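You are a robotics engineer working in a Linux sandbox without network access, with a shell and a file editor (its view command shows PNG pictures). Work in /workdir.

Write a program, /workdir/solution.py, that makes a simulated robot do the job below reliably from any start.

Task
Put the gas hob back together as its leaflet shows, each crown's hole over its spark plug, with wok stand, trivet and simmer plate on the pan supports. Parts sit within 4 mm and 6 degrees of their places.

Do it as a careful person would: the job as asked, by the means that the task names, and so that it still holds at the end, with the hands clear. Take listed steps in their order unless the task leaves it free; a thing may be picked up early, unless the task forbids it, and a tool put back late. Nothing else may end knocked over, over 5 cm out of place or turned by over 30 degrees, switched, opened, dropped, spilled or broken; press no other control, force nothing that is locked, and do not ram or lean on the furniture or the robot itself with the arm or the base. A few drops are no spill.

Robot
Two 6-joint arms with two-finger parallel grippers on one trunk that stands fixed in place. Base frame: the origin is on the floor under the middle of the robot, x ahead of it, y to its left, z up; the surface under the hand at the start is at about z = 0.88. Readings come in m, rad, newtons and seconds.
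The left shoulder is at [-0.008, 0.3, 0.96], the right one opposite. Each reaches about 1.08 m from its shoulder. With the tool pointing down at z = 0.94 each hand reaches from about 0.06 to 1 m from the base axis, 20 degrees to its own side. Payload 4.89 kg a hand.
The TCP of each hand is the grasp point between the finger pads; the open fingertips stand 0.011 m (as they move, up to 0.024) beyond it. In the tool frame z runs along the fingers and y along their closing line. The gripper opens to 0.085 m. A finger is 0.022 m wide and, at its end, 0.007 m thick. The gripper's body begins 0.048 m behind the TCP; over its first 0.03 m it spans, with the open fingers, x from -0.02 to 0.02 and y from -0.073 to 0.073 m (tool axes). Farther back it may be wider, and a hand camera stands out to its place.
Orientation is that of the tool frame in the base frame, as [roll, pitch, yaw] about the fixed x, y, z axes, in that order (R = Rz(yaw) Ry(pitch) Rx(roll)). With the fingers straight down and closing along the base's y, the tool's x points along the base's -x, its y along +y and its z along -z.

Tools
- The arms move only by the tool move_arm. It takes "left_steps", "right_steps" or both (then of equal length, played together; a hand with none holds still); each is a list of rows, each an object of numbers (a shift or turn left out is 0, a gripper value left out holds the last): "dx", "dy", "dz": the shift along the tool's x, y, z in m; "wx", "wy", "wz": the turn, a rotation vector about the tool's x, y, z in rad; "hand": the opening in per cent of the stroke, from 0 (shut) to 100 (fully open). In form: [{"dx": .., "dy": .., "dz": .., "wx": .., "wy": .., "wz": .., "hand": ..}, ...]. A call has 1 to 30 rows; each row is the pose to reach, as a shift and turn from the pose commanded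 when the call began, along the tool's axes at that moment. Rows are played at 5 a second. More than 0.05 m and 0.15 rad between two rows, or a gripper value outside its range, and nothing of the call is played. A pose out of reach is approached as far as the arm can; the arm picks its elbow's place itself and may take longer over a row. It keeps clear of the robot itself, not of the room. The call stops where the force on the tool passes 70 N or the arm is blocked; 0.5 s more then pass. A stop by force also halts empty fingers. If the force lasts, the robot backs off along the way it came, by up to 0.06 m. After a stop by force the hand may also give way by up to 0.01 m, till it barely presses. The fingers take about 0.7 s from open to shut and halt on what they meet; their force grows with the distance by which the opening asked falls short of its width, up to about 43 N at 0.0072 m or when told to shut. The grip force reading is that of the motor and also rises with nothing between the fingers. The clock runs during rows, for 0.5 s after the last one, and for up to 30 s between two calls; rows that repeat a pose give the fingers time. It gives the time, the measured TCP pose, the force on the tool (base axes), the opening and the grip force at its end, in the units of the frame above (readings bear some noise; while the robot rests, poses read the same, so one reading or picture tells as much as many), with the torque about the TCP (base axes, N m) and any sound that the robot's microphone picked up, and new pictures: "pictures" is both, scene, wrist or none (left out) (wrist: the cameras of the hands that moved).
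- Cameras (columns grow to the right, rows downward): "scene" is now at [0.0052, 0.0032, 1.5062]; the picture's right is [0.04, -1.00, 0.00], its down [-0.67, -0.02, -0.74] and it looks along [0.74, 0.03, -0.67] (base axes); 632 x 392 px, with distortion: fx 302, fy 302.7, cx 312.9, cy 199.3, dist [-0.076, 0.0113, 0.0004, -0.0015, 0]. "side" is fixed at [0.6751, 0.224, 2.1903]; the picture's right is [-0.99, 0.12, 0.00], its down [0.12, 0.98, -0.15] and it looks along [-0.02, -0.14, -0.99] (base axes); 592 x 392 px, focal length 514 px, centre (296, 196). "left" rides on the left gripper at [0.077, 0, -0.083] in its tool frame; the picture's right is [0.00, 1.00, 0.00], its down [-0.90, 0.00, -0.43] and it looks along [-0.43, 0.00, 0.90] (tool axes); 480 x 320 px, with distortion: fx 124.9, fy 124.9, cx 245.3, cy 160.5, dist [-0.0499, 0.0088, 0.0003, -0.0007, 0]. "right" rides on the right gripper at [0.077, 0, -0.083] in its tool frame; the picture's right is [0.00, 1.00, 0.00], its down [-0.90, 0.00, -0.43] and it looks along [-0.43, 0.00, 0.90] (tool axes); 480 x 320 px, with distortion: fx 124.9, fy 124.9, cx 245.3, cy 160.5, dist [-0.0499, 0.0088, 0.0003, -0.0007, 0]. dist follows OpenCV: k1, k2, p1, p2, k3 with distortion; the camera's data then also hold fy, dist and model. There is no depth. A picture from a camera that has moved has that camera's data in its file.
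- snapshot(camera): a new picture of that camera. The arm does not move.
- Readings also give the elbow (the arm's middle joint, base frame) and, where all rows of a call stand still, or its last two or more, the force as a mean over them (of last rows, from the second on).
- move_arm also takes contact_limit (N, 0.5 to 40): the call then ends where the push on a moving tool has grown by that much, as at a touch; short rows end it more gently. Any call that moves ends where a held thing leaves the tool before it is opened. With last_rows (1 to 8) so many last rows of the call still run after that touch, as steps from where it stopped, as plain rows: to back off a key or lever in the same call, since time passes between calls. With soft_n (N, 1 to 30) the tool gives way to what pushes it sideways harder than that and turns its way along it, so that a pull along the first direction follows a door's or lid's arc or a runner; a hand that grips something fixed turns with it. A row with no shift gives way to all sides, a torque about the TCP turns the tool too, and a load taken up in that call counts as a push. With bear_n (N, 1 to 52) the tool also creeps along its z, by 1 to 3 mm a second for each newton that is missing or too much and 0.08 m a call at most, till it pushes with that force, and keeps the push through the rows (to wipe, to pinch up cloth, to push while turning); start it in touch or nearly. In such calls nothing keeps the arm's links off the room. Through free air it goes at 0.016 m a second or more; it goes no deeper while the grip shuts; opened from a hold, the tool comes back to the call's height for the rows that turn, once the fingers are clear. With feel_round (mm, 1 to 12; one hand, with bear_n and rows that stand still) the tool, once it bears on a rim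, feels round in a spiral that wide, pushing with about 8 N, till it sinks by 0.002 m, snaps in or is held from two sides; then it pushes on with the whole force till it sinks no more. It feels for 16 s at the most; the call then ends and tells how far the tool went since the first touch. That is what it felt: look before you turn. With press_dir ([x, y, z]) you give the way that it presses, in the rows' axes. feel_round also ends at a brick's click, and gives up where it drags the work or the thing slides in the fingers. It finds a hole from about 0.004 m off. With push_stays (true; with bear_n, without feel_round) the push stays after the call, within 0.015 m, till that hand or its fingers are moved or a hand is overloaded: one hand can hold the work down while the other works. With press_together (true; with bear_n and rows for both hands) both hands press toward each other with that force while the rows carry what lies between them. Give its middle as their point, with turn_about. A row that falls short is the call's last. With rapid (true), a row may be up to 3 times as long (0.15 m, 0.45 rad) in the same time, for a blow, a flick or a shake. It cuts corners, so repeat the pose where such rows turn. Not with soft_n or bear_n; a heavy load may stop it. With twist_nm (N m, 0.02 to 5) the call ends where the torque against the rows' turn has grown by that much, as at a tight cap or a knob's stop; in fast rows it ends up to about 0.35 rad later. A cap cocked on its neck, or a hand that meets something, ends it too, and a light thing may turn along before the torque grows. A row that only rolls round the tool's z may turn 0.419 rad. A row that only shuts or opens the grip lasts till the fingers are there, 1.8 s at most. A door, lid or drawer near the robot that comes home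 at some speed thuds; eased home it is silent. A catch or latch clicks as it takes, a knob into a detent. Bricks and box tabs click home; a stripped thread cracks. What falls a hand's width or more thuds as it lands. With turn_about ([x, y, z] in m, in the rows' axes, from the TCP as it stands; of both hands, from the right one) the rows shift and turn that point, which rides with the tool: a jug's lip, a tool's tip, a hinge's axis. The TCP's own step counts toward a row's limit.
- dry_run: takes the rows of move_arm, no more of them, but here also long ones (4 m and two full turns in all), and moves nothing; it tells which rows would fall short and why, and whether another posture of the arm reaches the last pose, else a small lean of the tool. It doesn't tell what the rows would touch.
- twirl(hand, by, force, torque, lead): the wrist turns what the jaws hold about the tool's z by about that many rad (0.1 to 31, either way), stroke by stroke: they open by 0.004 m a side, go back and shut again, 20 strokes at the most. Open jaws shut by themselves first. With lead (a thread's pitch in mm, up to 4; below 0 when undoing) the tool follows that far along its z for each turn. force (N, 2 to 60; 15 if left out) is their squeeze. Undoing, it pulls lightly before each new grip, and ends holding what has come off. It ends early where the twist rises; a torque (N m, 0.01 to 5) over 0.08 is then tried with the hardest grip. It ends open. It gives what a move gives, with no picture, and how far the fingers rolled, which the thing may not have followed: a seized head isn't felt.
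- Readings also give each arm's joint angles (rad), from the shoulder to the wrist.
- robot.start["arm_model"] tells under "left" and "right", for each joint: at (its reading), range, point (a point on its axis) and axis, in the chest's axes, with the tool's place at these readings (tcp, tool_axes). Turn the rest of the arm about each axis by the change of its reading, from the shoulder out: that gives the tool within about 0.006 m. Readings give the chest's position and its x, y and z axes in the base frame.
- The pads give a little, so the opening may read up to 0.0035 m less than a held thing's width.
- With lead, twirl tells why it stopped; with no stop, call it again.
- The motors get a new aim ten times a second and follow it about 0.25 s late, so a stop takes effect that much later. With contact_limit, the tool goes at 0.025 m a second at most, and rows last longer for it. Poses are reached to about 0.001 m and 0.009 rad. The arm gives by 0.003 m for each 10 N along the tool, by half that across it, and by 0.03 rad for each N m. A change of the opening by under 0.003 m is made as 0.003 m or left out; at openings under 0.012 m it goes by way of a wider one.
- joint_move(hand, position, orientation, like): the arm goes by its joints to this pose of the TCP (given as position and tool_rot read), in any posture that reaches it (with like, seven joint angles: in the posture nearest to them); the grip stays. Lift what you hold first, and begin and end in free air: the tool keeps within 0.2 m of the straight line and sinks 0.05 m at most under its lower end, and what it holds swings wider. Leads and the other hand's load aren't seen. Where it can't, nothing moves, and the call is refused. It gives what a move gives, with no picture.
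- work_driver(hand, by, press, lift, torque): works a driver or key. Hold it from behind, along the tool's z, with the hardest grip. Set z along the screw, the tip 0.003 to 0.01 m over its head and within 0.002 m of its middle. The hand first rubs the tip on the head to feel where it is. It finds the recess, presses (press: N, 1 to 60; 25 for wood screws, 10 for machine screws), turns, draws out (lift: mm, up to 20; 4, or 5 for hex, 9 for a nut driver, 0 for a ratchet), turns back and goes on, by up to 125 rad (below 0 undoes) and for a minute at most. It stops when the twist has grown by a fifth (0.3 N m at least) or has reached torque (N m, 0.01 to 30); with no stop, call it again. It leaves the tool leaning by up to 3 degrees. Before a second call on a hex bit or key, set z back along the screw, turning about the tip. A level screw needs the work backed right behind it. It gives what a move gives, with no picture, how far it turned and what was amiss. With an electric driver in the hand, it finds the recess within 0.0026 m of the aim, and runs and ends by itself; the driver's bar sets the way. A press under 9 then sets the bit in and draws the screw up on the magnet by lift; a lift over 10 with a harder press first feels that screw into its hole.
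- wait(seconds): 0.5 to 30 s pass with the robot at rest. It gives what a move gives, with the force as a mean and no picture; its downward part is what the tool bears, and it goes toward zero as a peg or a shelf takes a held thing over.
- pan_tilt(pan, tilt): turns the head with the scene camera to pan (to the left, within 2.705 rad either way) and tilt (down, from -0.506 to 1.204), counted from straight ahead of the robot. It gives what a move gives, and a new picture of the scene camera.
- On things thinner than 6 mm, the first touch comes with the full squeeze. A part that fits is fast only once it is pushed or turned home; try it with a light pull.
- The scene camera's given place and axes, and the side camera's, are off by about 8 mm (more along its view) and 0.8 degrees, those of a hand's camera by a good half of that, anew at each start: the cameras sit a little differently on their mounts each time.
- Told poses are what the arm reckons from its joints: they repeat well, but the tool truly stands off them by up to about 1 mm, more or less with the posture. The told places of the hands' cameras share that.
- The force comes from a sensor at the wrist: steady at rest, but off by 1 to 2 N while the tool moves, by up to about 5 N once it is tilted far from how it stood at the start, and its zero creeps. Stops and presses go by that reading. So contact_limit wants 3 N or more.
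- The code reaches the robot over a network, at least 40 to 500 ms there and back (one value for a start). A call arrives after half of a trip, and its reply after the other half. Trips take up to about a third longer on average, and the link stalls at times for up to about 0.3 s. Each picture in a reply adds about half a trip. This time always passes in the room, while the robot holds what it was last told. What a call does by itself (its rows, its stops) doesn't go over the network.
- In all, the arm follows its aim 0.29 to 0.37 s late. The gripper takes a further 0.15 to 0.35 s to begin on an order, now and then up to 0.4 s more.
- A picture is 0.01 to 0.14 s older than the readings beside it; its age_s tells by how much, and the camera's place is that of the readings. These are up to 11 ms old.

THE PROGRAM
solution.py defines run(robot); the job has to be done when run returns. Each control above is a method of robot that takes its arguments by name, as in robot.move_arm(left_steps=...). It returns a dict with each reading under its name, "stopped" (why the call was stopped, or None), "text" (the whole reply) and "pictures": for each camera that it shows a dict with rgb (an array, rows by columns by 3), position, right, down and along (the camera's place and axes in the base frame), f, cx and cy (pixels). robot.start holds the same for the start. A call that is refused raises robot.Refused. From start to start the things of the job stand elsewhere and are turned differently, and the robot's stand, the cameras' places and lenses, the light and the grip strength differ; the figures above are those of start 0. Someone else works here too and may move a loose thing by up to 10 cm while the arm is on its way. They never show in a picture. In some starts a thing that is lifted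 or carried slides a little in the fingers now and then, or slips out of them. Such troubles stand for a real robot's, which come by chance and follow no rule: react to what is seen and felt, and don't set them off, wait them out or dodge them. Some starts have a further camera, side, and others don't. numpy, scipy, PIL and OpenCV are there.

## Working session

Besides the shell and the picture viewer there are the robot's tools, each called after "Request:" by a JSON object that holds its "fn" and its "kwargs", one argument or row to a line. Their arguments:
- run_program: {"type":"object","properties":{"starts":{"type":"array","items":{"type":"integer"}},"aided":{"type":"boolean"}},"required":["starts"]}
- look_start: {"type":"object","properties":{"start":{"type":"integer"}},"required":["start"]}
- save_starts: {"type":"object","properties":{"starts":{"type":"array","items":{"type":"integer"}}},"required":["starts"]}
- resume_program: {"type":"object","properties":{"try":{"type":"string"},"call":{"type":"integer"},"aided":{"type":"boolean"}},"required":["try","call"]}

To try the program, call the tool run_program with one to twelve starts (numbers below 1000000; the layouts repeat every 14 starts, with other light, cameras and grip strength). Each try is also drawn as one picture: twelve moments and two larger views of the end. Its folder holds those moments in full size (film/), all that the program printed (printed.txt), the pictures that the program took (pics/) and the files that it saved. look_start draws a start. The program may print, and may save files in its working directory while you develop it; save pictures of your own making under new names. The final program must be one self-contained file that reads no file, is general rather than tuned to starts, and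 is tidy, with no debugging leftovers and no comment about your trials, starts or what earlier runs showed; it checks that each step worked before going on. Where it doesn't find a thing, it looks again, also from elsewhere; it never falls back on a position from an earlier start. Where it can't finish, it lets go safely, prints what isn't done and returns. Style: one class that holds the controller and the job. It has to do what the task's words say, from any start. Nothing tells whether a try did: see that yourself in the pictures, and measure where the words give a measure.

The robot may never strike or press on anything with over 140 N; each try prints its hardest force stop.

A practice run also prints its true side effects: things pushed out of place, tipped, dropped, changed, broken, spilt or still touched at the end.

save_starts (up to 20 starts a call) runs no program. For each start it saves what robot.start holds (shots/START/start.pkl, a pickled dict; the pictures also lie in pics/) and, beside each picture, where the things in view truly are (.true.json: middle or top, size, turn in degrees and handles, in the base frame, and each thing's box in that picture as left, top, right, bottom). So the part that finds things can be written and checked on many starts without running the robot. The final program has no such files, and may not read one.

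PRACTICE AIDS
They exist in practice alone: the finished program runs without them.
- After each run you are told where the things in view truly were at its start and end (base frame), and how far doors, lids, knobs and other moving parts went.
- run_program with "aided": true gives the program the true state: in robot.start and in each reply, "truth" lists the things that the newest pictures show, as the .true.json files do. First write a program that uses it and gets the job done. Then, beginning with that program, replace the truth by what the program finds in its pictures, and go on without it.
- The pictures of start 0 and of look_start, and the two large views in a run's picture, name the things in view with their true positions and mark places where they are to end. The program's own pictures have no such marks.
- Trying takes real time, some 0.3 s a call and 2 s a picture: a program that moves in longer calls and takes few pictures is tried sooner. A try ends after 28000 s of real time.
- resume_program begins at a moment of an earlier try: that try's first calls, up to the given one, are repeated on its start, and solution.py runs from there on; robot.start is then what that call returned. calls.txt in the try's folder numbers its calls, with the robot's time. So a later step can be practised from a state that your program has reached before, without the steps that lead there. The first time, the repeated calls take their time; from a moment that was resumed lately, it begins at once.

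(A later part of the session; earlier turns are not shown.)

```bash
cd /workdir && cat src/c_camera.py src/d_room.py
```

```text
    # ------------------------------------------------------------------ cameras

    def view(self, name):
        """The named camera's picture in the last reply, with what is needed to measure in it."""
        picture = self.reply['pictures'][name]
        rgb = np.asarray(picture['rgb'], np.float32)
        view = Record(
            rgb=rgb, gray=rgb.mean(2), tone=(rgb / (.9 * np.percentile(rgb, 90, axis=(0, 1)))).min(2).astype(np.float32),
            hand=name if name in HANDS else None,
            focal=np.array([picture['f'], picture.get('fy', picture['f'])]),
            centre=np.array([picture['cx'], picture['cy']]) - .5,
            lens=np.array(picture.get('dist', np.zeros(5)), float), free=np.ones(rgb.shape[:2], np.float32))
        view.dim = np.sqrt(cv2.GaussianBlur(view.gray, (0, 0), .6) / 255)
        if view.hand:
            view.pose = self.base_pose(name)
            view.free = self.past_the_hand(view, self.width(name))
        else:
            axes = np.column_stack([picture[key] for key in ('right', 'down', 'along')])
            view.pose = np.array(picture['position'], float), Rotation.from_matrix(axes).as_matrix()
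        return view

    def past_the_hand(self, view, width):
        """1 for the pixels of a hand camera that do not show the hand itself, else 0."""
        rows, columns = view.gray.shape
        pixels = np.dstack(np.meshgrid(np.arange(1.5, columns, 4), np.arange(1.5, rows, 4)))
        flat = cv2.undistortPoints(((pixels - view.centre) / view.focal).reshape(-1, 1, 2), np.eye(3), view.lens)
        rays = np.c_[flat[:, 0], np.ones(len(flat))] @ CAMERA_AXES.T
        rays[:, 1] = abs(rays[:, 1]) + 1e-9
        free = np.ones(len(rays), bool)
        for low, high in hand_boxes(width):
            a, b = (low - .004 - CAMERA_AT) / rays, (high + .004 - CAMERA_AT) / rays
            enter, leave = np.minimum(a, b).max(1), np.maximum(a, b).min(1)
            free &= (enter > leave) | (leave < 0)
        free = cv2.resize(free.reshape(pixels.shape[:2]).astype(np.float32), (columns, rows))
        return (free > .99).astype(np.float32)

    def look(self, hand, p, R, width=None):
        self.move(hand, p, R, width, pictures='wrist')
        return self.view(hand)

    def camera(self, view):
        """Where the camera of a view was, and its axes."""
        p, R = self.to_hob(view.hand or 'right', *view.pose)
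        if view.hand:
            mount = self.arms[view.hand].mount
            p, R = p + R @ (CAMERA_AT + mount[:3]), R @ CAMERA_AXES @ rot(mount[3:])
        return p, R

    def project(self, view, points):
        p, R = self.camera(view)
        seen = (points - p) @ R
        depth = np.maximum(seen[..., 2], 1e-3)
        x, y = seen[..., 0] / depth, seen[..., 1] / depth
        r, (k1, k2, p1, p2, k3) = x * x + y * y, view.lens
        gain = 1 + r * (k1 + r * (k2 + r * k3))
        pixels = np.stack([x * gain + 2 * p1 * x * y + p2 * (r + 2 * x * x),
                           y * gain + 2 * p2 * x * y + p1 * (r + 2 * y * y)], -1) * view.focal + view.centre
        pixels[r > 6] = -99
        return pixels

    def sample(self, view, points, image=None):
        """What a view shows at a table of points; NaN where it does not show them."""
        pixels = self.project(view, points).astype(np.float32)
        values = cv2.remap(view.gray if image is None else image, pixels, None, cv2.INTER_LINEAR)
        values[cv2.remap(view.free, pixels, None, cv2.INTER_LINEAR) < .99] = np.nan
        return values

    @staticmethod
    def grid(low, high, pitch, z):
        x, y = np.meshgrid(*(np.arange(a, b + pitch / 2, pitch) for a, b in zip(low, high)), indexing='ij')
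        return np.dstack([x, y, np.full_like(x, z)])

    @staticmethod
    def blend(layers, share=.5):
        """The quantile over the layers of those that hold a value at a place."""
        ranked = np.sort(layers, axis=0)
        count = np.isfinite(ranked).sum(0)
        rank = np.round(share * np.maximum(count - 1, 0)).astype(int)
        return np.take_along_axis(ranked, rank[None], 0)[0]

    def edges(self, view, points, outward, reach):
        """The strongest dark-to-light edge within reach (pixels) of each point of an outline.

        Gives its pixel, the outward direction in the picture, and whether there is one.
        """
        pixels = self.project(view, points)
        along = self.project(view, points + 1e-3 * np.cross(UP, outward)) - pixels
        across = along[:, ::-1] * [-1, 1] / (np.linalg.norm(along, axis=1)[:, None] + 1e-9)
        across *= np.sign((across * (self.project(view, points + 1e-3 * outward) - pixels)).sum(1))[:, None]
        shifts = np.arange(-reach - 2, reach + 2.1, .25)
        line = (pixels[:, None] + across[:, None] * shifts[:, None]).transpose(2, 0, 1)[::-1]
        slope = 4 * gaussian_filter1d(map_coordinates(view.gray, line, order=1), 2.5, order=1)
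        peak, row = slope[:, 8:-8].argmax(1) + 8, np.arange(len(points))
        a, b, c = slope[row, peak - 1], slope[row, peak], slope[row, peak + 1]
        found = (b >= np.maximum(a, c)) & (b > 10) & (map_coordinates(view.free, line, order=1).min(1) > .99)
        shift = shifts[peak] + .125 * (a - c) / np.minimum(a - 2 * b + c, -1e-6)
        return pixels + across * shift[:, None], across, found

    # ------------------------------------------------------------------ the hob's frame

    def spot_hob(self, views):
        """Sets both arms' frames roughly, from the dark rectangle of the glass."""
        for arm in self.arms.values():
            arm.origin, arm.yaw = COUNTER * UP, 0.
        table = self.grid((-1.3, -1.3), (1.3, 1.3), .01, GLASS[2])
        light = self.blend([self.sample(v, table) / np.percentile(v.gray, 85) for v in views])
        dark = np.nan_to_num(np.clip((.35 - light) / .15, -1, 1))
        stamp, best = self.grid((-.42, -.42), (.42, .42), .01, 0), (-np.inf,)
        for yaw in np.arange(-90, 90, 1.5) * DEG:
            outside = (abs(stamp @ spin(yaw)) - GLASS)[..., :2].max(2)
            inner, border = outside < 0, abs(outside - .02) < .02
            rim = abs(outside + .02) < .02
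            kernel = (inner / inner.sum() + rim / rim.sum()) / 2 - border / border.sum()
            score = cv2.filter2D(dark.astype(np.float32), -1, kernel)
            best = max(best, (score.max(), yaw, tuple(table.reshape(-1, 3)[score.argmax()])))
        score, yaw, middle = best
        if toward(yaw) @ middle < 0:
            yaw += np.pi
        for arm in self.arms.values():
            arm.origin, arm.yaw = at(middle, COUNTER), yaw
        return score > 1

    def find_hob(self):
        views = [self.view(name) for name in ('scene', *HANDS)]
        for pan in (-.5, 0, -1, .5, None):
            if self.spot_hob(views):
                return
            if pan is not None:
                self.reply = self.robot.pan_tilt(pan=pan, tilt=.7)
                views.append(self.view('scene'))
        raise RuntimeError('the hob is not in sight')

    def fit_glass(self, hand, views):
        """Fits the camera's mount and the arm's frame to the glass's edges; gives the misfit."""
        arm = self.arms[hand]
        run = np.linspace(-.96, .96, 50)[:, None]
        outward = np.repeat(toward(np.arange(4) * np.pi / 2), 50, 0)
        outline = (outward + np.tile(run, (4, 1)) * np.cross(UP, outward)) * GLASS

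        def settle(x):
            arm.mount, arm.origin, arm.yaw = x[:6], at(x[6:8], arm.origin[2]), x[8]

        def silhouette(view):
            behind = ((outline - self.camera(view)[0]) * outward).sum(1) > 0
            return outline + np.outer(behind, GLASS[2] * UP)

        def misfit(x):
            settle(x)
            parts = [((self.project(view, points) - pixels) * across).sum(1) - x[9]
                     for view, points, pixels, across in marks]
            return np.concatenate(parts + [x[:6] * 30])

        x = np.r_[arm.mount, arm.origin[:2], arm.yaw, 0]
        for reach in (16, 8, 3, 2):
            marks = []
            for view in views:
                points = silhouette(view)
                pixels, across, found = self.edges(view, points, outward, reach)
                marks.append((view, points[found], pixels[found], across[found]))
            fit = least_squares(misfit, x, loss='cauchy', f_scale=reach / 6, x_scale='jac')
            x = fit.x
            settle(x)
        return np.median(abs(fit.fun)) if len(fit.fun) > 40 * len(views) else np.inf

    def calibrate(self, hand):
        """Feels the height of the glass and looks at its front left corner from all sides."""
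        arm = self.arms[hand]
        corner = GLASS * [-1, 1, 0]
        spot = corner + [.04, -.04, 0]
        self.move(hand, at(spot, .2), down(0), STROKE)
        self.move(hand, at(spot, .045), down(0), 0)
        if not self.touch(hand, at(spot, .015)):
            raise RuntimeError('the glass is not where it was seen')
        arm.origin = arm.origin + UP * (self.pose(hand)[0][2] - tip_length(0) - GLASS[2])
        self.rise(hand, .1)
        views = []
        for x, y, z, heading, lean in CALIBRATION:
            R = down(heading * DEG, lean * DEG)
            p = corner + [x, y, z] - R @ CAMERA_AT
            if self.solve(hand, p, R, .1) is not None:
                views.append(self.look(hand, p, R, STROKE))
        if self.fit_glass(hand, views) > .4:
            raise RuntimeError('the edges of the glass are not clear')
        arm.calibrated = True
        return views

    # ------------------------------------------------------------------ obstacles and routes

    def bare(self, view):
        """1 for the pixels that look like the empty counter: light, pale and smooth."""
        counter = np.nanpercentile(self.sample(view, self.table[::4, ::4], view.rgb)[self.worktop[::4, ::4]], 65, axis=0)
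        tone = cv2.GaussianBlur(view.rgb / counter.astype(np.float32), (0, 0), 1)
        light = tone.mean(2)
        plain = (light > .55) & (np.ptp(tone, axis=2) < .15 * light) & (np.hypot(*np.gradient(light)) < .04)
        return cv2.erode(plain.astype(np.float32), np.ones((3, 3)))

    def footprint(self, part, margin=0.):
        area = apart(self.table, part.place) < part.radius + margin
        if part.handle:
            area |= apart(self.table, part.place + part.handle * toward(part.angle)) < .028 + margin
        return area

    def map_obstacles(self, views):
        """Carves a height map: space is free where the counter or a known part is seen through it."""
        x, y = self.table[..., 0], self.table[..., 1]
        aisle = (x < -.44) & (y < .76) | (x < -.22) & (y < .36) | (x < GLASS[0] + .012) & (y < GLASS[1] + .012)
        known = aisle.copy()
        for part in self.parts.values():
            if part.place is not None:
                known |= self.footprint(part, .012 + part.height / 2)
        floors = [(known | (self.sample(v, self.table, self.bare(v)) > .5)).astype(np.float32) for v in views]
        levels = np.r_[np.arange(0, .05, .005), np.arange(.05, .161, .01)]
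        self.heights = np.zeros_like(x)
        for z, above in zip(levels, np.r_[levels[1:], TALL]):
            through = 0
            for view, floor in zip(views, floors):
                eye = self.camera(view)[0]
                gain, (row, column) = eye[2] / max(eye[2] - z, .02), (eye[:2] - MAP_LOW) / MAP_PITCH
                warp = np.array([[gain, 0, column * (1 - gain)], [0, gain, row * (1 - gain)]])
                through = through + cv2.warpAffine(floor, warp, floor.shape[::-1], flags=cv2.WARP_INVERSE_MAP)
            self.heights[(through < 1.5) & (self.heights >= z - .011)] = above
        disc = cv2.getStructuringElement(cv2.MORPH_ELLIPSE, (9, 9))
        bulk = cv2.morphologyEx(self.heights, cv2.MORPH_OPEN, disc)
        tall = cv2.dilate(bulk, disc)
        self.heights = np.where(tall > .11, tall, np.minimum(self.heights, np.clip(bulk, .03, .06)))
        self.heights[aisle] = 0
        self.heights[(x > np.where(y > GLASS[1], WALL - HANGING, WALL)) | (y < -GLASS[1] - .04) & (x > -GLASS[0])] = TALL

    def relief(self, *without):
        """The height map with the hob, the supports and the other parts on it; the bare counter lies at -1."""
        heights = np.where(self.heights > 0, self.heights, -1)
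        areas = [((abs(self.table) < GLASS).all(2), GLASS[2])]
        areas += [(apart(self.table, at(middle, 0)) < radius, top) for middle, radius, top in FIXTURES]
        areas += [(self.footprint(part), part.place[2] + part.height)
                  for part in self.parts.values() if part.place is not None and part.name not in without]
        for support in self.supports:
            if support.place is not None:
                x, y, _ = (self.table - support.place).transpose(2, 0, 1)
                edge = np.maximum(abs(x) - FRAME[0], abs(y) - FRAME[1])
                frame = (edge < .005) & ((edge > -.005) | (abs(x - CROSSBAR) < .005))
                areas.append((frame, .019) if support.done and not self.held else (edge < .02, .051))
                for cross in support.crosses:
                    off = abs(self.table[..., :2] - cross)
                    areas.append(((edge < .005) & (off.min(2) < .004) & (off.max(2) > .03), .051))
        for area, top in areas:
            heights[area] = np.maximum(heights[area], top)
        return heights

    def note_obstacle(self, hand):
        """Enters in the height map that something stands under the fingertips, and ends the step."""
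        (p, R), width = self.pose(hand), self.width(hand)
        for side in (1, -1):
            tip = p + R @ [0, side * (width / 2 + .004), tip_length(width)]
            near = apart(self.table, tip) < .005
            self.heights[near] = np.maximum(self.heights[near], tip[2])
        raise RuntimeError('something is in the way of the fingers')

    @staticmethod
    def cloud(width, count):
        """Points of the hand in tool axes, blurred the more the farther they are from the fingertips."""
        random = np.random.default_rng(0)
        camera = [(.03, 0, -.11), (.1, .025, -.065)]
        clouds = []
        for (low, high), blur in zip([*hand_boxes(width), camera], (.002, .005, .01, .01, .01)):
            points = random.uniform(low, high, (count, 3)) + random.normal(0, blur, (count, 3)) * [1, 1, 0]
            points[:, 2] = high[2] - (high[2] - points[:, 2]) ** 2 / (high[2] - low[2])
            clouds += [points, points * [-1 if high[0] == -low[0] else 1, -1, 1]]
        return np.vstack(clouds)

    @staticmethod
    def depth(heights, points):
        """How far the points lie under the height map."""
        cell = np.clip(np.round((points[..., :2] - MAP_LOW) / MAP_PITCH).astype(int), 0, np.array(heights.shape) - 1)
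        return heights[cell[..., 0], cell[..., 1]] - points[..., 2]

    def crowding(self, heights, points):
        """The share of the points that lie under the height map."""
        return np.clip(self.depth(heights, points) / .002, 0, 1).mean()

    def lane(self, part, start, end):
        """The way for a part that leads over the fewest things and keeps over the counter, in case it falls."""
        heights, table = self.relief(part.name)[::3, ::3], self.table[::3, ::3]
        x, y = table[..., 0], table[..., 1]
        void = (x < -.17) & (y < .03) | (x < -GLASS[0] - .02) & (y < GLASS[1] + .06) | (x < -.44)
        flat, toll = (heights > 0) & (y > GLASS[1]), 1
        for things, margin, price in ((flat, .005, 3), (heights > .014, .02, 6), (heights > .05, .06, 20), (void, .01, 30)):
            room = distance_transform_edt(~things) * 3 * MAP_PITCH - part.radius
            toll = toll + price * np.clip((margin - room) / (part.radius + margin), 0, 1)
        steps = [(i, j) for i, j in product(range(-2, 3), repeat=2) if np.gcd(i, j) == 1]
        offsets = [i * toll.shape[1] + j for i, j in steps]
        toll[:, [0, 1, -2, -1]] = 1e3
        graph = diags(toll.ravel()) @ diags(np.hypot(*np.transpose(steps)), offsets, (toll.size,) * 2)
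        table = table.reshape(-1, 3)
        cell, last = (apart(table, p).argmin() for p in (start, end))
        onward, points = dijkstra(graph, indices=last, return_predecessors=True)[1], [start]
        while cell != last:
            cell = onward[cell]
            points.append(at(table[cell], start[2]))
        points = np.array(points + [end])
        run = np.r_[0, np.cumsum(apart(points[1:], points[:-1]) + 1e-9)]
        points = interp1d(run, points, axis=0)(np.linspace(0, run[-1], 61))
        return np.vstack([start, gaussian_filter1d(points, 2, axis=0, mode='nearest')[1:-1], end])

    def routes(self, hand, p, R, width, load, low):
        """Ways to a pose as (points, turns), the best first: over what is low, by a margin, and round what is not."""
        (p0, R0), shares = self.pose(hand), np.linspace(0, 1, 61)
        swing, margin, slope = self.swing(hand, p, R0, R), .025, .6
        heights, cloud = self.relief(), np.vstack([self.cloud(self.width(hand), 15), self.cloud(width, 15)])
        vias = [(p0 + p) / 2, *self.grid((-.3, -.05), (.1, .55), .15, 0).reshape(-1, 3)]
        ways = [(interp1d([0, .5, 1], [p0, via, p], axis=0)(shares), np.zeros(3), .5) for via in vias]
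        floors = [np.linspace(p0[2], p[2], 61), max(p0[2], p[2]), np.maximum(p0[2] - shares / 2, p[2] - shares[::-1] / 2)]
        if load is not None:
            heights, cloud, middle = self.relief(self.held.name), np.vstack([cloud, load]), load.mean(0)
            ways.append((self.lane(self.held, p0 + R0 @ middle, p + R @ middle), middle, 0))
            floors, margin, slope = floors[2:], .01, .4
        elif low == TALL:
            floors = floors[:2]
        ground = maximum_filter(np.clip(heights, 0, low) * (heights < TALL), 2 * int(margin / MAP_PITCH) + 1) + margin
        routes = []
        for early, late in ((0, 1), (0, .5), (.5, 1), (.3, .7)):
            turns = swing(np.clip((shares - early) / (late - early), 0, 1))
            turned = cloud @ turns.as_matrix().transpose(0, 2, 1)
            for (way, offset, extra), floor in product(ways, floors):
                points = (way - turns.apply(offset)) * [1, 1, 0]
                lowest = self.depth(ground, points[:, None] + turned).max(1)
                points[:, 2] = np.maximum((lowest - slope * apart(points[:, None], points)).max(1), floor)
                cost = np.linalg.norm(np.diff([p0, *points, p], axis=0), axis=1).sum() - .01 * (late - early) + extra
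                routes.append((cost + 300 * self.crowding(heights, points[:, None] + turned), points, turns))
        return [route[1:] for route in sorted(routes, key=lambda route: route[0])]

    def passable(self, hand, points, turns):
        """Whether the arm reaches all of a path without its wrist running into the stop."""
        roll = self.joints(hand)[5]
        for point, R in zip(points[5::5], turns[5::5].as_matrix()):
            q = self.solve(hand, point, R)
            if q is None or abs(q[5] - roll) > np.pi:
                return False
            roll = q[5]
        return True

    def travel(self, hand, p, R, width=None, load=None, **options):
        """Goes to a pose by the best way.

        load: points of the part that it holds, in the tool's axes. It is carried low and slowly, as it may fall.
        """
        opening = self.width(hand) if width is None else width
        routes = (route for low in (TALL, .06) for route in self.routes(hand, p, R, opening, load, low))
        points, turns = next((route for route in routes if self.passable(hand, *route)), (None, None))
        if points is None:
            raise RuntimeError(f'no way leads the {hand} arm there')
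        step = .04 if load is None else .015
        if points[0, 2] > self.pose(hand)[0][2] + .012:
            self.rise(hand, points[0, 2], step)
        points, turns = np.vstack([self.pose(hand)[0], points, p]), turns[np.r_[0, :61, 60]]
        if points[-2, 2] > p[2] + .012:
            self.follow(hand, points[:-1], turns[:-1], width, step)
            points, turns = points[-2:], turns[-2:]
        self.follow(hand, points, turns, width, step, **options)

    def park(self, hand):
        if not self.arms[hand].parked:
            self.travel(hand, *self.to_hob(hand, PARK[hand], down(0)))
            self.arms[hand].parked = True

    def reach(self, hand, p, R):
        """Joint angles for a pose that the arm can take with ease, coming from above; else None."""
        if any(apart(p, spot) < .02 and np.trace(R.T @ axes) > 2.8 for spot, axes in self.arms[hand].beyond):
            return None
        q = self.solve(hand, p, R, .1)
        return q if q is not None and (p[2] > .12 or self.solve(hand, at(p, .12), R, .1) is not None) else None

    def freest(self, hand, poses, width, without=()):
        """The cost and the index of the reachable pose that keeps the hand clearest of things."""
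        heights, cloud = self.relief(*without), self.cloud(width, 300)
        roll, best = self.joints(hand)[5], (np.inf, None)
        costs = [self.crowding(heights, p + cloud @ R.T) for p, R in poses]
        for k in np.argsort(costs):
            q = self.reach(hand, *poses[k]) if costs[k] < best[0] else None
            if q is not None:
                best = min(best, (costs[k] + 2e-4 * abs(q[5] - roll), k))
        return best

    def hover(self, hand, poses, width, without=(), above=.02):
        """Goes to a point above the freest of the poses, and gives that pose."""
        k = self.freest(hand, poses, width, without)[1]
        if k is None:
            raise RuntimeError(f'a pose is out of reach of the {hand} arm')
        p, R = poses[k]
        self.travel(hand, p + above * UP, R, width)
        return p, R

    def look_down(self, hand, eye, leans=(0, 15), headings=np.arange(-180, 180, 15)):
        """Takes a picture with the hand's camera at the eye; None if the arm cannot get it there."""
        for lean in leans:
            poses = [(eye - R @ CAMERA_AT, R) for R in (down(a * DEG, lean * DEG) for a in headings)]
            cost, k = self.freest(hand, poses, STROKE)
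            if cost < .003:
                self.travel(hand, *poses[k], STROKE, pictures='wrist')
                return self.view(hand)
        return None

    def use(self, hand):
        """Gets the other arm out of the way, and this one calibrated."""
        for other in HANDS:
            if other != hand:
                self.park(other)
        self.hand = hand
        if not self.arms[hand].calibrated:
            self.travel(hand, np.array([-.25, .3, .25]), down(0))
            self.surveyed += self.calibrate(hand)
```

```bash
cd /workdir && cat src/e_find.py src/f_carry.py
```

```text
    # ------------------------------------------------------------------ finding the parts

    @staticmethod
    def grain(layers):
        """The run of the edges in some layers, as complex numbers of twice their angle."""
        field = []
        for layer in layers:
            gx, gy = np.gradient(cv2.GaussianBlur(layer, (5, 5), .7))
            steepest = np.maximum(cv2.dilate(np.nan_to_num(np.hypot(gx, gy)), np.ones((5, 5))), .02)
            slope = (gx + 1j * gy) / steepest
            field.append((slope * abs(slope)) ** 2)
        return np.nansum(field, 0) / np.maximum(np.isfinite(field).sum(0), 1)

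    @staticmethod
    def off_tone(model, tone, pitch):
        """For each place in a table of tones, how far those round it are from the part's."""
        reach = int(model.radius / pitch) + 7
        radii, off = 1e3 * pitch * np.hypot(*np.mgrid[-reach:reach + 1, -reach:reach + 1]), np.zeros(tone.shape)
        for inner, outer, darkest, lightest in model.tones:
            band = 1. * (abs(radii - (inner + outer) / 2) <= (outer - inner) / 2)
            mean = (fftconvolve(np.nan_to_num(tone), band, 'same')
                    / np.maximum(fftconvolve(np.isfinite(tone), band, 'same'), .5))
            off += abs(mean - np.clip(mean, darkest, lightest))
        return off

    def spot(self, part, views, low, high):
        """The best few places for the part in a region, going by its outline and tones."""
        pitch, (z, *radii) = .002, part.outline
        table = self.grid(np.subtract(low, part.radius), np.add(high, part.radius), pitch, z)
        layers = np.array([self.sample(view, table, view.tone) for view in views])
        stamp = self.grid((-.08, -.08), (.08, .08), pitch, 0) @ [1, 1j, 0]
        ring = sum(np.exp(-.5 * ((abs(stamp) - r) / .001) ** 2) for r in radii)
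        score = fftconvolve(self.grain(layers), ring / ring.sum() * np.exp(-2j * np.angle(stamp)), 'same').real
        score -= 2 * self.off_tone(part, self.blend(layers), pitch)
        for other in self.parts.values():
            if other is not part and other.place is not None and other.place[2] < GLASS[2]:
                score[apart(table, other.place) < other.radius + part.radius - .012] = -1
        places = []
        for _ in range(5):
            place = table.reshape(-1, 3)[score.argmax()]
            places.append((score.max(), grounded(place)))
            score[apart(table, place) < .012] = -1
        return places

    def contrast(self, views, points, signs, image='tone'):
        """How well edges show in the views. A row of points holds their insides, then their outsides."""
        inside, outside = np.split(np.array([self.sample(v, points, vars(v)[image]) for v in views]), 2, axis=2)
        rise = (outside - inside) / np.sqrt(abs(outside - inside) + .03)
        seen = np.maximum(np.isfinite(rise).sum((0, 2)), .6 * rise[:, 0].size)
        return np.nansum(np.where(signs == 0, abs(rise), rise * signs), (0, 2)) / seen

    def match(self, part, views, places, angles, chosen=slice(None)):
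        """How well the part's edges show in the views, for each of its trial poses."""
        pairs = part.pairs[:, chosen].reshape(-1, 3)
        turned = np.exp(1j * angles)[:, None] * (pairs @ [1, 1j, 0])
        points = np.dstack([turned.real, turned.imag, np.broadcast_to(pairs[:, 2], turned.shape)])
        return self.contrast(views, points + places[:, None], part.signs[chosen])

    def fit(self, part, views, place):
        """The match, place and turn of the part, from a guess within some 6 mm."""
        for span, pitch in ((.0075, .0015), (.0015, .0005)):
            places = self.grid(place[:2] - span, place[:2] + span, pitch, place[2]).reshape(-1, 3)
            place = places[self.match(part, views, places, np.zeros(len(places)), ~part.marks).argmax()]
        angle = 0.
        if part.fold:
            angles = np.arange(0, 360 / part.fold, 1.5) * DEG
            angle = angles[self.match(part, views, np.tile(place, (len(angles), 1)), angles, part.marks).argmax()]
        steps = np.stack(np.meshgrid(*[[0, -1, 1]] * 3), -1).reshape(-1, 3)
        for size in np.repeat([.0006, .0003], 4):
            places, angles = place + steps * [size, size, 0], angle + steps[:, 2] * size / .03
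            scores = self.match(part, views, places, angles)
            place, angle = places[scores.argmax()], angles[scores.argmax()]
        return scores.max(), place, angle

    def search(self, part, views, low, high):
        """The best fit of the part in a region of the counter."""
        fits = [(rough, self.fit(part, views, place)) for rough, place in self.spot(part, views, low, high)]
        return max(fits, key=lambda pair: pair[0] / 2 + pair[1][0])[1]

    def unlikely(self, part, model, views, tables, pitch):
        """What speaks against each place of some tables: wrong tones, nothing to rest on, earlier vain tries."""
        tones = [self.blend([self.sample(v, table + model.outline[0] * UP, v.tone) for v in views], .3) for table in tables]
        tops = maximum_filter(np.maximum(self.relief(part.name), 0), 2 * int(part.radius / MAP_PITCH))
        return (2.5 * np.array([self.off_tone(model, tone, pitch) for tone in tones])
                + 20 * np.maximum(-self.depth(tops, tables) - .008, 0)
                + .07 * sum(apart(tables, place) < .02 for place in part.sightings))

    def spot_astray(self, part, model, views, middle):
        """The best place near a point for each of many tilts, as (match, pose), going by the outline.

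        A pose is the place, the turn about x and y as the rise that it gives the rim, and the turn about z.
        """
        pitch, (z, *radii) = .002, model.outline
        margin = int(model.radius / pitch) + 6
        reach = .07 + margin * pitch
        tables = np.array([self.grid(middle[:2] - reach, middle[:2] + reach, pitch, level)
                           for level in np.arange(-.03, .115, pitch)])
        volume = np.array([self.grain([self.sample(v, table, v.dim) for v in views]) for table in tables])
        inner = np.array([(16, 44), (margin, tables.shape[1] - margin), (margin, tables.shape[2] - margin)])
        places = tables[tuple(slice(*span) for span in inner)].reshape(-1, 3)
        doubt = self.unlikely(part, model, views, tables[16:44], pitch)[:, margin:-margin, margin:-margin]
        angles, found = np.linspace(0, 2 * np.pi, 40, endpoint=False), []
        for rise in product(np.arange(-3, 4) * .006, repeat=2):
            if np.hypot(*rise) < .0195:
                tilt, score = rot(np.r_[rise, 0] / model.radius), -doubt
                for r, angle in product(radii, angles):
                    shift = np.roll(np.round(tilt @ at(r * toward(angle), z) / pitch).astype(int), 1)
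                    block = volume[tuple(slice(*span) for span in inner + shift[:, None])]
                    score = score + (block * np.exp(-2j * angle)).real / (len(radii) * len(angles))
                found.append((score.max(), np.r_[places[score.argmax()], rise, 0]))
        return sorted(found, key=lambda pair: -pair[0])

    def fit_astray(self, model, views, pose):
        """The match and the pose of a part that may lie at any height and tilt, from a close guess."""
        def scores(poses, chosen):
            turns = Rotation.from_rotvec(poses[:, 3:] * [1, 1, 0] / model.radius) * Rotation.from_euler('z', poses[:, 5:])
            points = poses[:, None, :3] + model.pairs[:, chosen].reshape(-1, 3) @ turns.as_matrix().transpose(0, 2, 1)
            return self.contrast(views, points, model.signs[chosen], 'dim')

        steps = np.array([(*step, 0) for step in product((0, -1, 1), repeat=5)]) * [.5, .5, 1, 1, 1, 0]
        for size in (.002, .002, .001, .001, .0005):
            poses = pose + size * steps
            pose = poses[scores(poses, ~model.marks).argmax()]
        if model.fold:
            poses = pose + np.outer(np.arange(0, 360 / model.fold, 1.5) * DEG, np.eye(6)[5])
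            pose = poses[scores(poses, model.marks).argmax()]
        return scores(pose[None], slice(None))[0], pose

    def search_astray(self, part, views, middle):
        """The best match, place, tilt and turn of a part that has fallen near a point."""
        model = Record(**DIM_SHAPES.get(part.name, {**SHAPES[part.name], 'tones': ()}))
        fits = [(rough, *self.fit_astray(model, views, pose))
                for rough, pose in self.spot_astray(part, model, views, middle)[:5]]
        rough, score, pose = max(fits, key=lambda fit: fit[0] + fit[1])
        return rough + score, pose[:3], rot(pose[3:] * [1, 1, 0] / part.radius), pose[5]

    def survey(self, hand, parts, shift=(0, 0, 0)):
        """Looks over the counter from several stations and notes where the parts seem to lie."""
        views = [self.look_down(hand, at(station, .4) + shift, (-15, 0, 15), (-90, -150, 90, 0)) for station in SURVEY]
        views = [view for view in views if view is not None]
        if not views:
            raise RuntimeError(f'the {hand} camera cannot get over the counter')
        for part in parts:
            part.place, part.angle = self.search(part, views, (-.45, .3), (.28, .8))[1:]
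        return views

    def look_at(self, hand, part, place):
        """A close view of the part, taken from straight above if the arm can."""
        eye = place + UP * max(.135, part.height + .03 + 1.7 * part.radius)
        for shift in ((0, 0, 0), (-.03, 0, .02), (-.07, -.02, .04), (-.1, -.04, .08)):
            view = self.look_down(hand, eye + shift)
            if view is not None:
                return view
        raise RuntimeError(f'the {hand} camera cannot get near the {part.name}')

    def measure(self, hand, part):
        """Measures a part on the counter from close by; gives the view, or None if it is not about there."""
        for _ in range(3):
            guess, view = part.place, self.look_at(hand, part, part.place)
            fits = self.fit(part, [view], guess), self.search(part, [view], guess[:2] - .12, guess[:2] + .12)
            score, place, angle = max(fits, key=lambda fit: fit[0])
            if score < part.sure:
                break
            part.place, part.angle, part.tilt, part.astray = place, angle, np.eye(3), False
            if apart(place, guess) < .02:
                return view
        return None

    def hunt(self, hand, part, middle):
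        """Looks from several sides for a part that may lie anyhow near a point; gives the best find and a view."""
        views = [self.look_at(hand, part, at(middle, max(part.goal[2], .025)))]
        eye, R = self.camera(views[0])[0], self.pose(hand)[1]
        for shift in ((0, .08, 0), (.06, 0, 0), (0, -.08, 0)):
            views.append(self.look_down(hand, eye + R @ shift, headings=[np.arctan2(-R[1, 0], -R[0, 0]) / DEG]))
        score, place, tilt, angle = self.search_astray(part, [view for view in views if view], middle)
        self.note('hunt', score, place * 1e3, rotvec(tilt) / DEG, angle / DEG, 'from', middle * 1e3)
        return Record(score=score, place=place, tilt=tilt, angle=angle, view=views[0])

    def confirm(self, hand, part, place):
        """Measures the part if it lies on the counter near a place; else its record stays as it was."""
        last, part.place, view = part.place, at(place, 0), None
        with suppress(RuntimeError):
            view = self.measure(hand, part)
        part.place = part.place if view else last
        return view

    def locate(self, hand, part):
        """Finds the part: where it was, else near there, else anywhere on the counter, else farther round."""
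        view = None if part.astray else self.measure(hand, part)
        if view:
            return view
        last, best = part.place, Record(score=.3, view=None)
        for k, shift in enumerate([0, *.1 * toward(np.arange(4) * np.pi / 2 + part.failures)]):
            with suppress(RuntimeError):
                best = max(best, self.hunt(hand, part, last + shift), key=lambda find: find.score)
            flat = best.view and best.place[2] < .004 and best.place[1] - part.radius > GLASS[1] - .002
            view = flat and self.confirm(hand, part, best.place)
            if not view and k == 0 and best.score < .4:
                self.survey(hand, [part], at(.04 * toward(2. * part.failures), -.05))
                guess, part.place = part.place, last
                view = self.confirm(hand, part, guess)
            if view:
                return view
            if best.score > .4:
                break
        if not best.view:
            raise RuntimeError(f'the {part.name} is not to be found')
        part.place, part.angle, part.tilt, part.astray = best.place, best.angle, best.tilt, True
        part.sightings.append(best.place)
        return best.view

    # ------------------------------------------------------------------ carrying a part

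    def stopovers(self, part):
        """Free spots of the counter within reach of an arm that also reaches the part's burner."""
        hands = [hand for hand in HANDS if self.reach(hand, part.goal, down(0)) is not None]
        room = distance_transform_edt(self.worktop & (self.relief(part.name) < 0)) * MAP_PITCH - part.radius
        room, table = room[::5, ::5].ravel(), self.table[::5, ::5].reshape(-1, 3)
        spots = []
        for k in np.argsort(.1 * apart(table, part.goal) - np.minimum(room, .03)):
            if room[k] > .008 and all(apart(table[k], spot) > .04 for spot in [part.place, *spots]):
                if any(self.solve(hand, table[k] + .12 * UP, down(0), .2) is not None for hand in hands):
                    spots.append(table[k])
            if len(spots) == 3:
                break
        return spots

    def plan(self, part):
        """The cheapest way to carry the part to its place, or else to a stopover; one astray needs a stopover."""
        heights, cloud = self.relief(part.name), self.cloud(part.hold.opening, 300)
        seats = self.relief(part.name, part.covers, part.after)
        turns = np.arange(-180, 180, 30) * DEG
        if part.fold:
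            turns = wrap(part.goal_angle - part.angle + np.arange(part.fold) * 2 * np.pi / part.fold)
        legs = [(1e-4 * abs(turn), part.goal, turn) for turn in turns if not part.astray]
        detour = .002 * (1 + 4 * part.stops) * (not part.astray)
        legs += [(detour + 1e-4 * (k + abs(turn)), spot, turn)
                 for k, spot in enumerate(self.stopovers(part)) for turn in np.arange(-180, 180, 60) * DEG]
        picks = []
        for cost, p, R in part.hold.poses:
            p, R = spin(part.angle) @ p, spin(part.angle) @ R
            pick = part.place + part.tilt @ p, part.tilt @ R
            cost += self.crowding(heights, pick[0] + cloud @ pick[1].T) + .02 * abs(pick[1][2, 1])
            cost += .002 * sum(np.trace(pick[1].T @ tried) > 2.5 for tried in part.tried)
            picks.append((cost, p, R, pick))
        best = Record(cost=(.1 if part.astray else .03) + .01 * part.failures, hand=None)
        for cost, p, R, pick in sorted(picks, key=lambda pick: pick[0]):
            for hand in HANDS:
                start = cost + 3e-4 * (hand != self.hand)
                if start >= best.cost or self.reach(hand, *pick) is None:
                    continue
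                for extra, goal, turn in legs:
                    put = goal + spin(turn) @ p, spin(turn) @ R
                    if start + extra < best.cost:
                        total = start + extra + self.crowding(seats, put[0] + cloud @ put[1].T)
                        if total < best.cost and self.reach(hand, *put) is not None:
                            best = Record(cost=total, hand=hand, offset=p, axes=R, goal=goal, turn=turn)
        return best

    def approach(self, part, view=None):
        """Brings the open fingers over the part, checks that it is still there, and gives the plan."""
        way = self.plan(part)
        while way.hand and (view is None or view.hand != way.hand):
            self.use(way.hand)
            view = self.locate(way.hand, part)
            way = self.plan(part)
        if not way.hand:
            raise RuntimeError(f'no arm can get at the {part.name}')
        hover = part.place + part.tilt @ way.offset + UP * (part.height - part.hold.tip + .018)
        self.travel(way.hand, hover, part.tilt @ way.axes, part.hold.opening, pictures='wrist')
        last = self.view(way.hand)
        if not part.astray:
            score, place, _ = self.fit(part, [last], part.place)
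            if score < .6 * part.sure or apart(place, part.place) > .004:
                raise RuntimeError(f'the {part.name} has been moved')
            part.place = self.fit(part, [view, last], part.place)[1]
        return way

    def wedge(self, hand, p, R, depth):
        """Shifts the open fingers till both bear alike on a part, works them down over it, and tells where."""
        for _ in range(6):
            before = self.wrench(hand)
            self.move(hand, p - depth / 2 * UP, R, step=.006, pressing=True)
            force, torque = self.wrench(hand) - before
            lever = torque @ np.cross(R[:, 1], UP) / max(force[2], 10)
            self.note('lever', force[2], lever * 1e3)
            if abs(lever) < .009:
                break
            self.move(hand, p + .006 * UP, R, pressing=True)
            p = p + np.clip(.04 * lever, -.001, .001) * R[:, 1]
            self.move(hand, p + .006 * UP, R, pressing=True)
        self.move(hand, p - depth * UP, R, step=.004, pressing=True)
        self.play(hand, [(p - depth * UP, spin(a * DEG) @ R) for a in (4, 8, 8, 0, -8, -8, 0) * 2 + (0,)], pressing=True)
        return p

    def take(self, part, way):
        """Grips the part and lifts it a little."""
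        hand, hold, p, R = way.hand, part.hold, part.place + part.tilt @ way.offset, part.tilt @ way.axes
        closing, doubt = tip_length(hold.width) - tip_length(hold.opening), .003 * part.astray
        part.tried.append(R)
        self.move(hand, p + UP * (part.height - hold.tip + .003 + doubt), R)
        if hold.wedge:
            p = self.wedge(hand, p, R, hold.wedge)
        elif hold.tip < .002 or part.astray:
            self.touch(hand, p - UP * (closing + .005 - doubt / 2), 3)
            floor = self.pose(hand)[0][2] + closing + .0005
            if floor > p[2] + .003 + doubt:
                self.note_obstacle(hand)
            self.move(hand, at(p, floor), R)
        else:
            self.descend(hand, p)
        if not hold.wedge:
            self.grip(hand, hold.squeeze)
        sunk = p[2] - self.pose(hand)[0][2]
        self.held, way.offset = part, way.offset - sunk * UP
        self.move(hand, p + (.012 - sunk) * UP, R, step=.004, pressing=True, pictures='wrist' if hold.wedge else 'none')
        if hold.wedge and not part.astray:
            p = self.pose(hand)[0]
            score, place, angle = self.fit(part, [self.view(hand)], p - way.offset)
            self.note('in hand', score, (p - place - way.offset) * 1e3, wrap(angle - part.angle) / DEG)
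            if score > part.sure and abs(wrap(angle - part.angle)) < 10 * DEG:
                way.offset, way.turn, part.angle = p - place, way.turn - wrap(angle - part.angle), angle

    def holds(self, hand, part):
        if part.hold.wedge:
            return self.width(hand) > STROKE + .001
        return abs(self.width(hand) - part.hold.width) < .003

    def put(self, part, way, goal, turn):
        """Carries the held part, which may droop, to the goal and sets it down.

        A burner part that rests too high is felt into its seat. That would drag a support along,
        so an accessory that rests too high is left for a closer look.
        """
        hand, p, R = way.hand, goal + spin(turn) @ way.offset, spin(turn) @ way.axes
        rim = part.radius * toward(np.linspace(0, 2 * np.pi, 24, endpoint=False))
        load = np.vstack([rim, rim / 2]) - way.offset
        load[:, 2] -= .08 * apart(load, 0 * UP)
        self.travel(hand, p + .02 * UP, R, load=load @ way.axes)
        self.move(hand, p + .018 * UP, R)
        self.touch(hand, p - .008 * UP)
        high = goal is part.goal and self.pose(hand)[0][2] > p[2] + part.slack
        if high and part.name not in ACCESSORIES:
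            self.play(hand, [self.pose(hand)] * 3, bear_n=7, feel_round=4, press_dir=(-R[2]).tolist())
            high = self.pose(hand)[0][2] > p[2] + part.slack + .002
            if high:
                raise RuntimeError(f'the {part.name} does not go down')
        self.held, part.place, part.angle, part.tilt = None, goal, part.angle + turn, np.eye(3)
        part.astray, part.shaken, part.tried, part.sightings = high, goal is part.goal and not high, [], []
        self.let_go(hand, part)

    def let_go(self, hand, part):
        """Leaves a part that has been set down; one that is wedged is rocked till it comes out."""
        (p, R), middle = self.pose(hand), part.place + part.hold.tip * UP
        self.grip(hand, part.hold.release)
        for _ in range(4):
            if part.hold.wedge and self.width(hand) > part.hold.release + .004:
                turns = [rot(R[:, 1] * a * DEG) for a in (6, 12, 12, 6, 0, -6, -12, -12, -6, 0, 0)]
                self.play(hand, [(middle + turn @ (p - middle) - .001 * UP, turn @ R) for turn in turns], pressing=True)
        self.slip_off(hand, p + .025 * UP, R)

    def slip_off(self, hand, p, R):
        """Moves slowly away from a part; the stop that comes when it leaves the fingers is expected."""
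        try:
            self.move(hand, p, R, step=.004)
        except RuntimeError:
            self.move(hand, p, R, step=.004)

    @staticmethod
    def in_place(part, place, angle):
        twist = wrap(angle - part.goal_angle, 2 * np.pi / part.fold) if part.fold else 0
        return apart(place, part.goal) < .0028 and abs(place[2] - part.goal[2]) < .0028 and abs(twist) < 4.5 * DEG

    def hidden(self, crown, view):
        """Whether neither the crown's teeth nor its spark plug show."""
        radii = np.arange(crown.radius - .0025, .01, -.001)[:, None, None]
        rings = crown.goal + crown.height * UP + radii * toward(np.arange(0, 2 * np.pi, .0005 / crown.radius))
        tones = self.sample(view, rings, view.tone)
        specks = abs(tones - gaussian_filter1d(tones, 4, mode='wrap'))
        teeth = np.percentile(gaussian_filter1d(specks[0], 14, mode='wrap'), 90)
        self.note('check', crown.name, 10 * teeth, specks[2:].max())
        return teeth < .022 and specks[2:].max() < .09

    def inspect(self, part):
        """Looks whether the part sits in its place; if not, it is astray."""
        view = self.look_at(self.hand, part, part.goal)
        if part.covers and part.covers != 'wok crown':
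            part.done = self.hidden(self.parts[part.covers], view)
        else:
            model = Record(**SEATED_SHAPES.get(part.name, SHAPES[part.name]))
            score, place, angle = self.fit(model, [view], part.goal)
            self.note('check', part.name, score, (place - part.goal)[:2] * 1e3, (angle - part.goal_angle) / DEG)
            part.done = score > model.sure and self.in_place(part, place, angle)
        part.place, part.astray, part.shaken = part.goal, not part.done, False
        if not part.done:
            raise RuntimeError(f'the {part.name} does not sit right')

    def carry(self, part, view=None):
        """Takes the part to its place, or to a stopover on the way there."""
        way = self.way = self.approach(part, view)
        self.take(part, way)
        self.put(part, way, way.goal, way.turn)
        if way.goal is not part.goal:
            part.stops = 0 if view else part.stops + 1
        elif not part.astray:
            self.inspect(part)

    def rescue(self, part):
        """Finds a part that is astray. A cap near its place is pushed home; all else goes to the counter."""
        view = self.locate(self.hand, part)
        if self.in_place(part, part.place, part.angle) and part.tilt[2, 2] > np.cos(5 * DEG):
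            part.done, part.astray = True, False
        elif part.after and np.linalg.norm(part.place - part.goal) < .014:
            self.drag(self.hand, part)
            self.inspect(part)
        elif part.name in LARGE_CAP and np.linalg.norm(part.place - part.goal) < .025:
            self.nudge(self.hand, part)
            self.inspect(part)
        elif part.astray and part.name not in LARGE_CAP:
            self.carry(part, view)
            for support in self.supports:
                support.done &= any(self.parts[name].done for name in support.bears)
        elif part.astray:
            self.push_to_edge(part)
```

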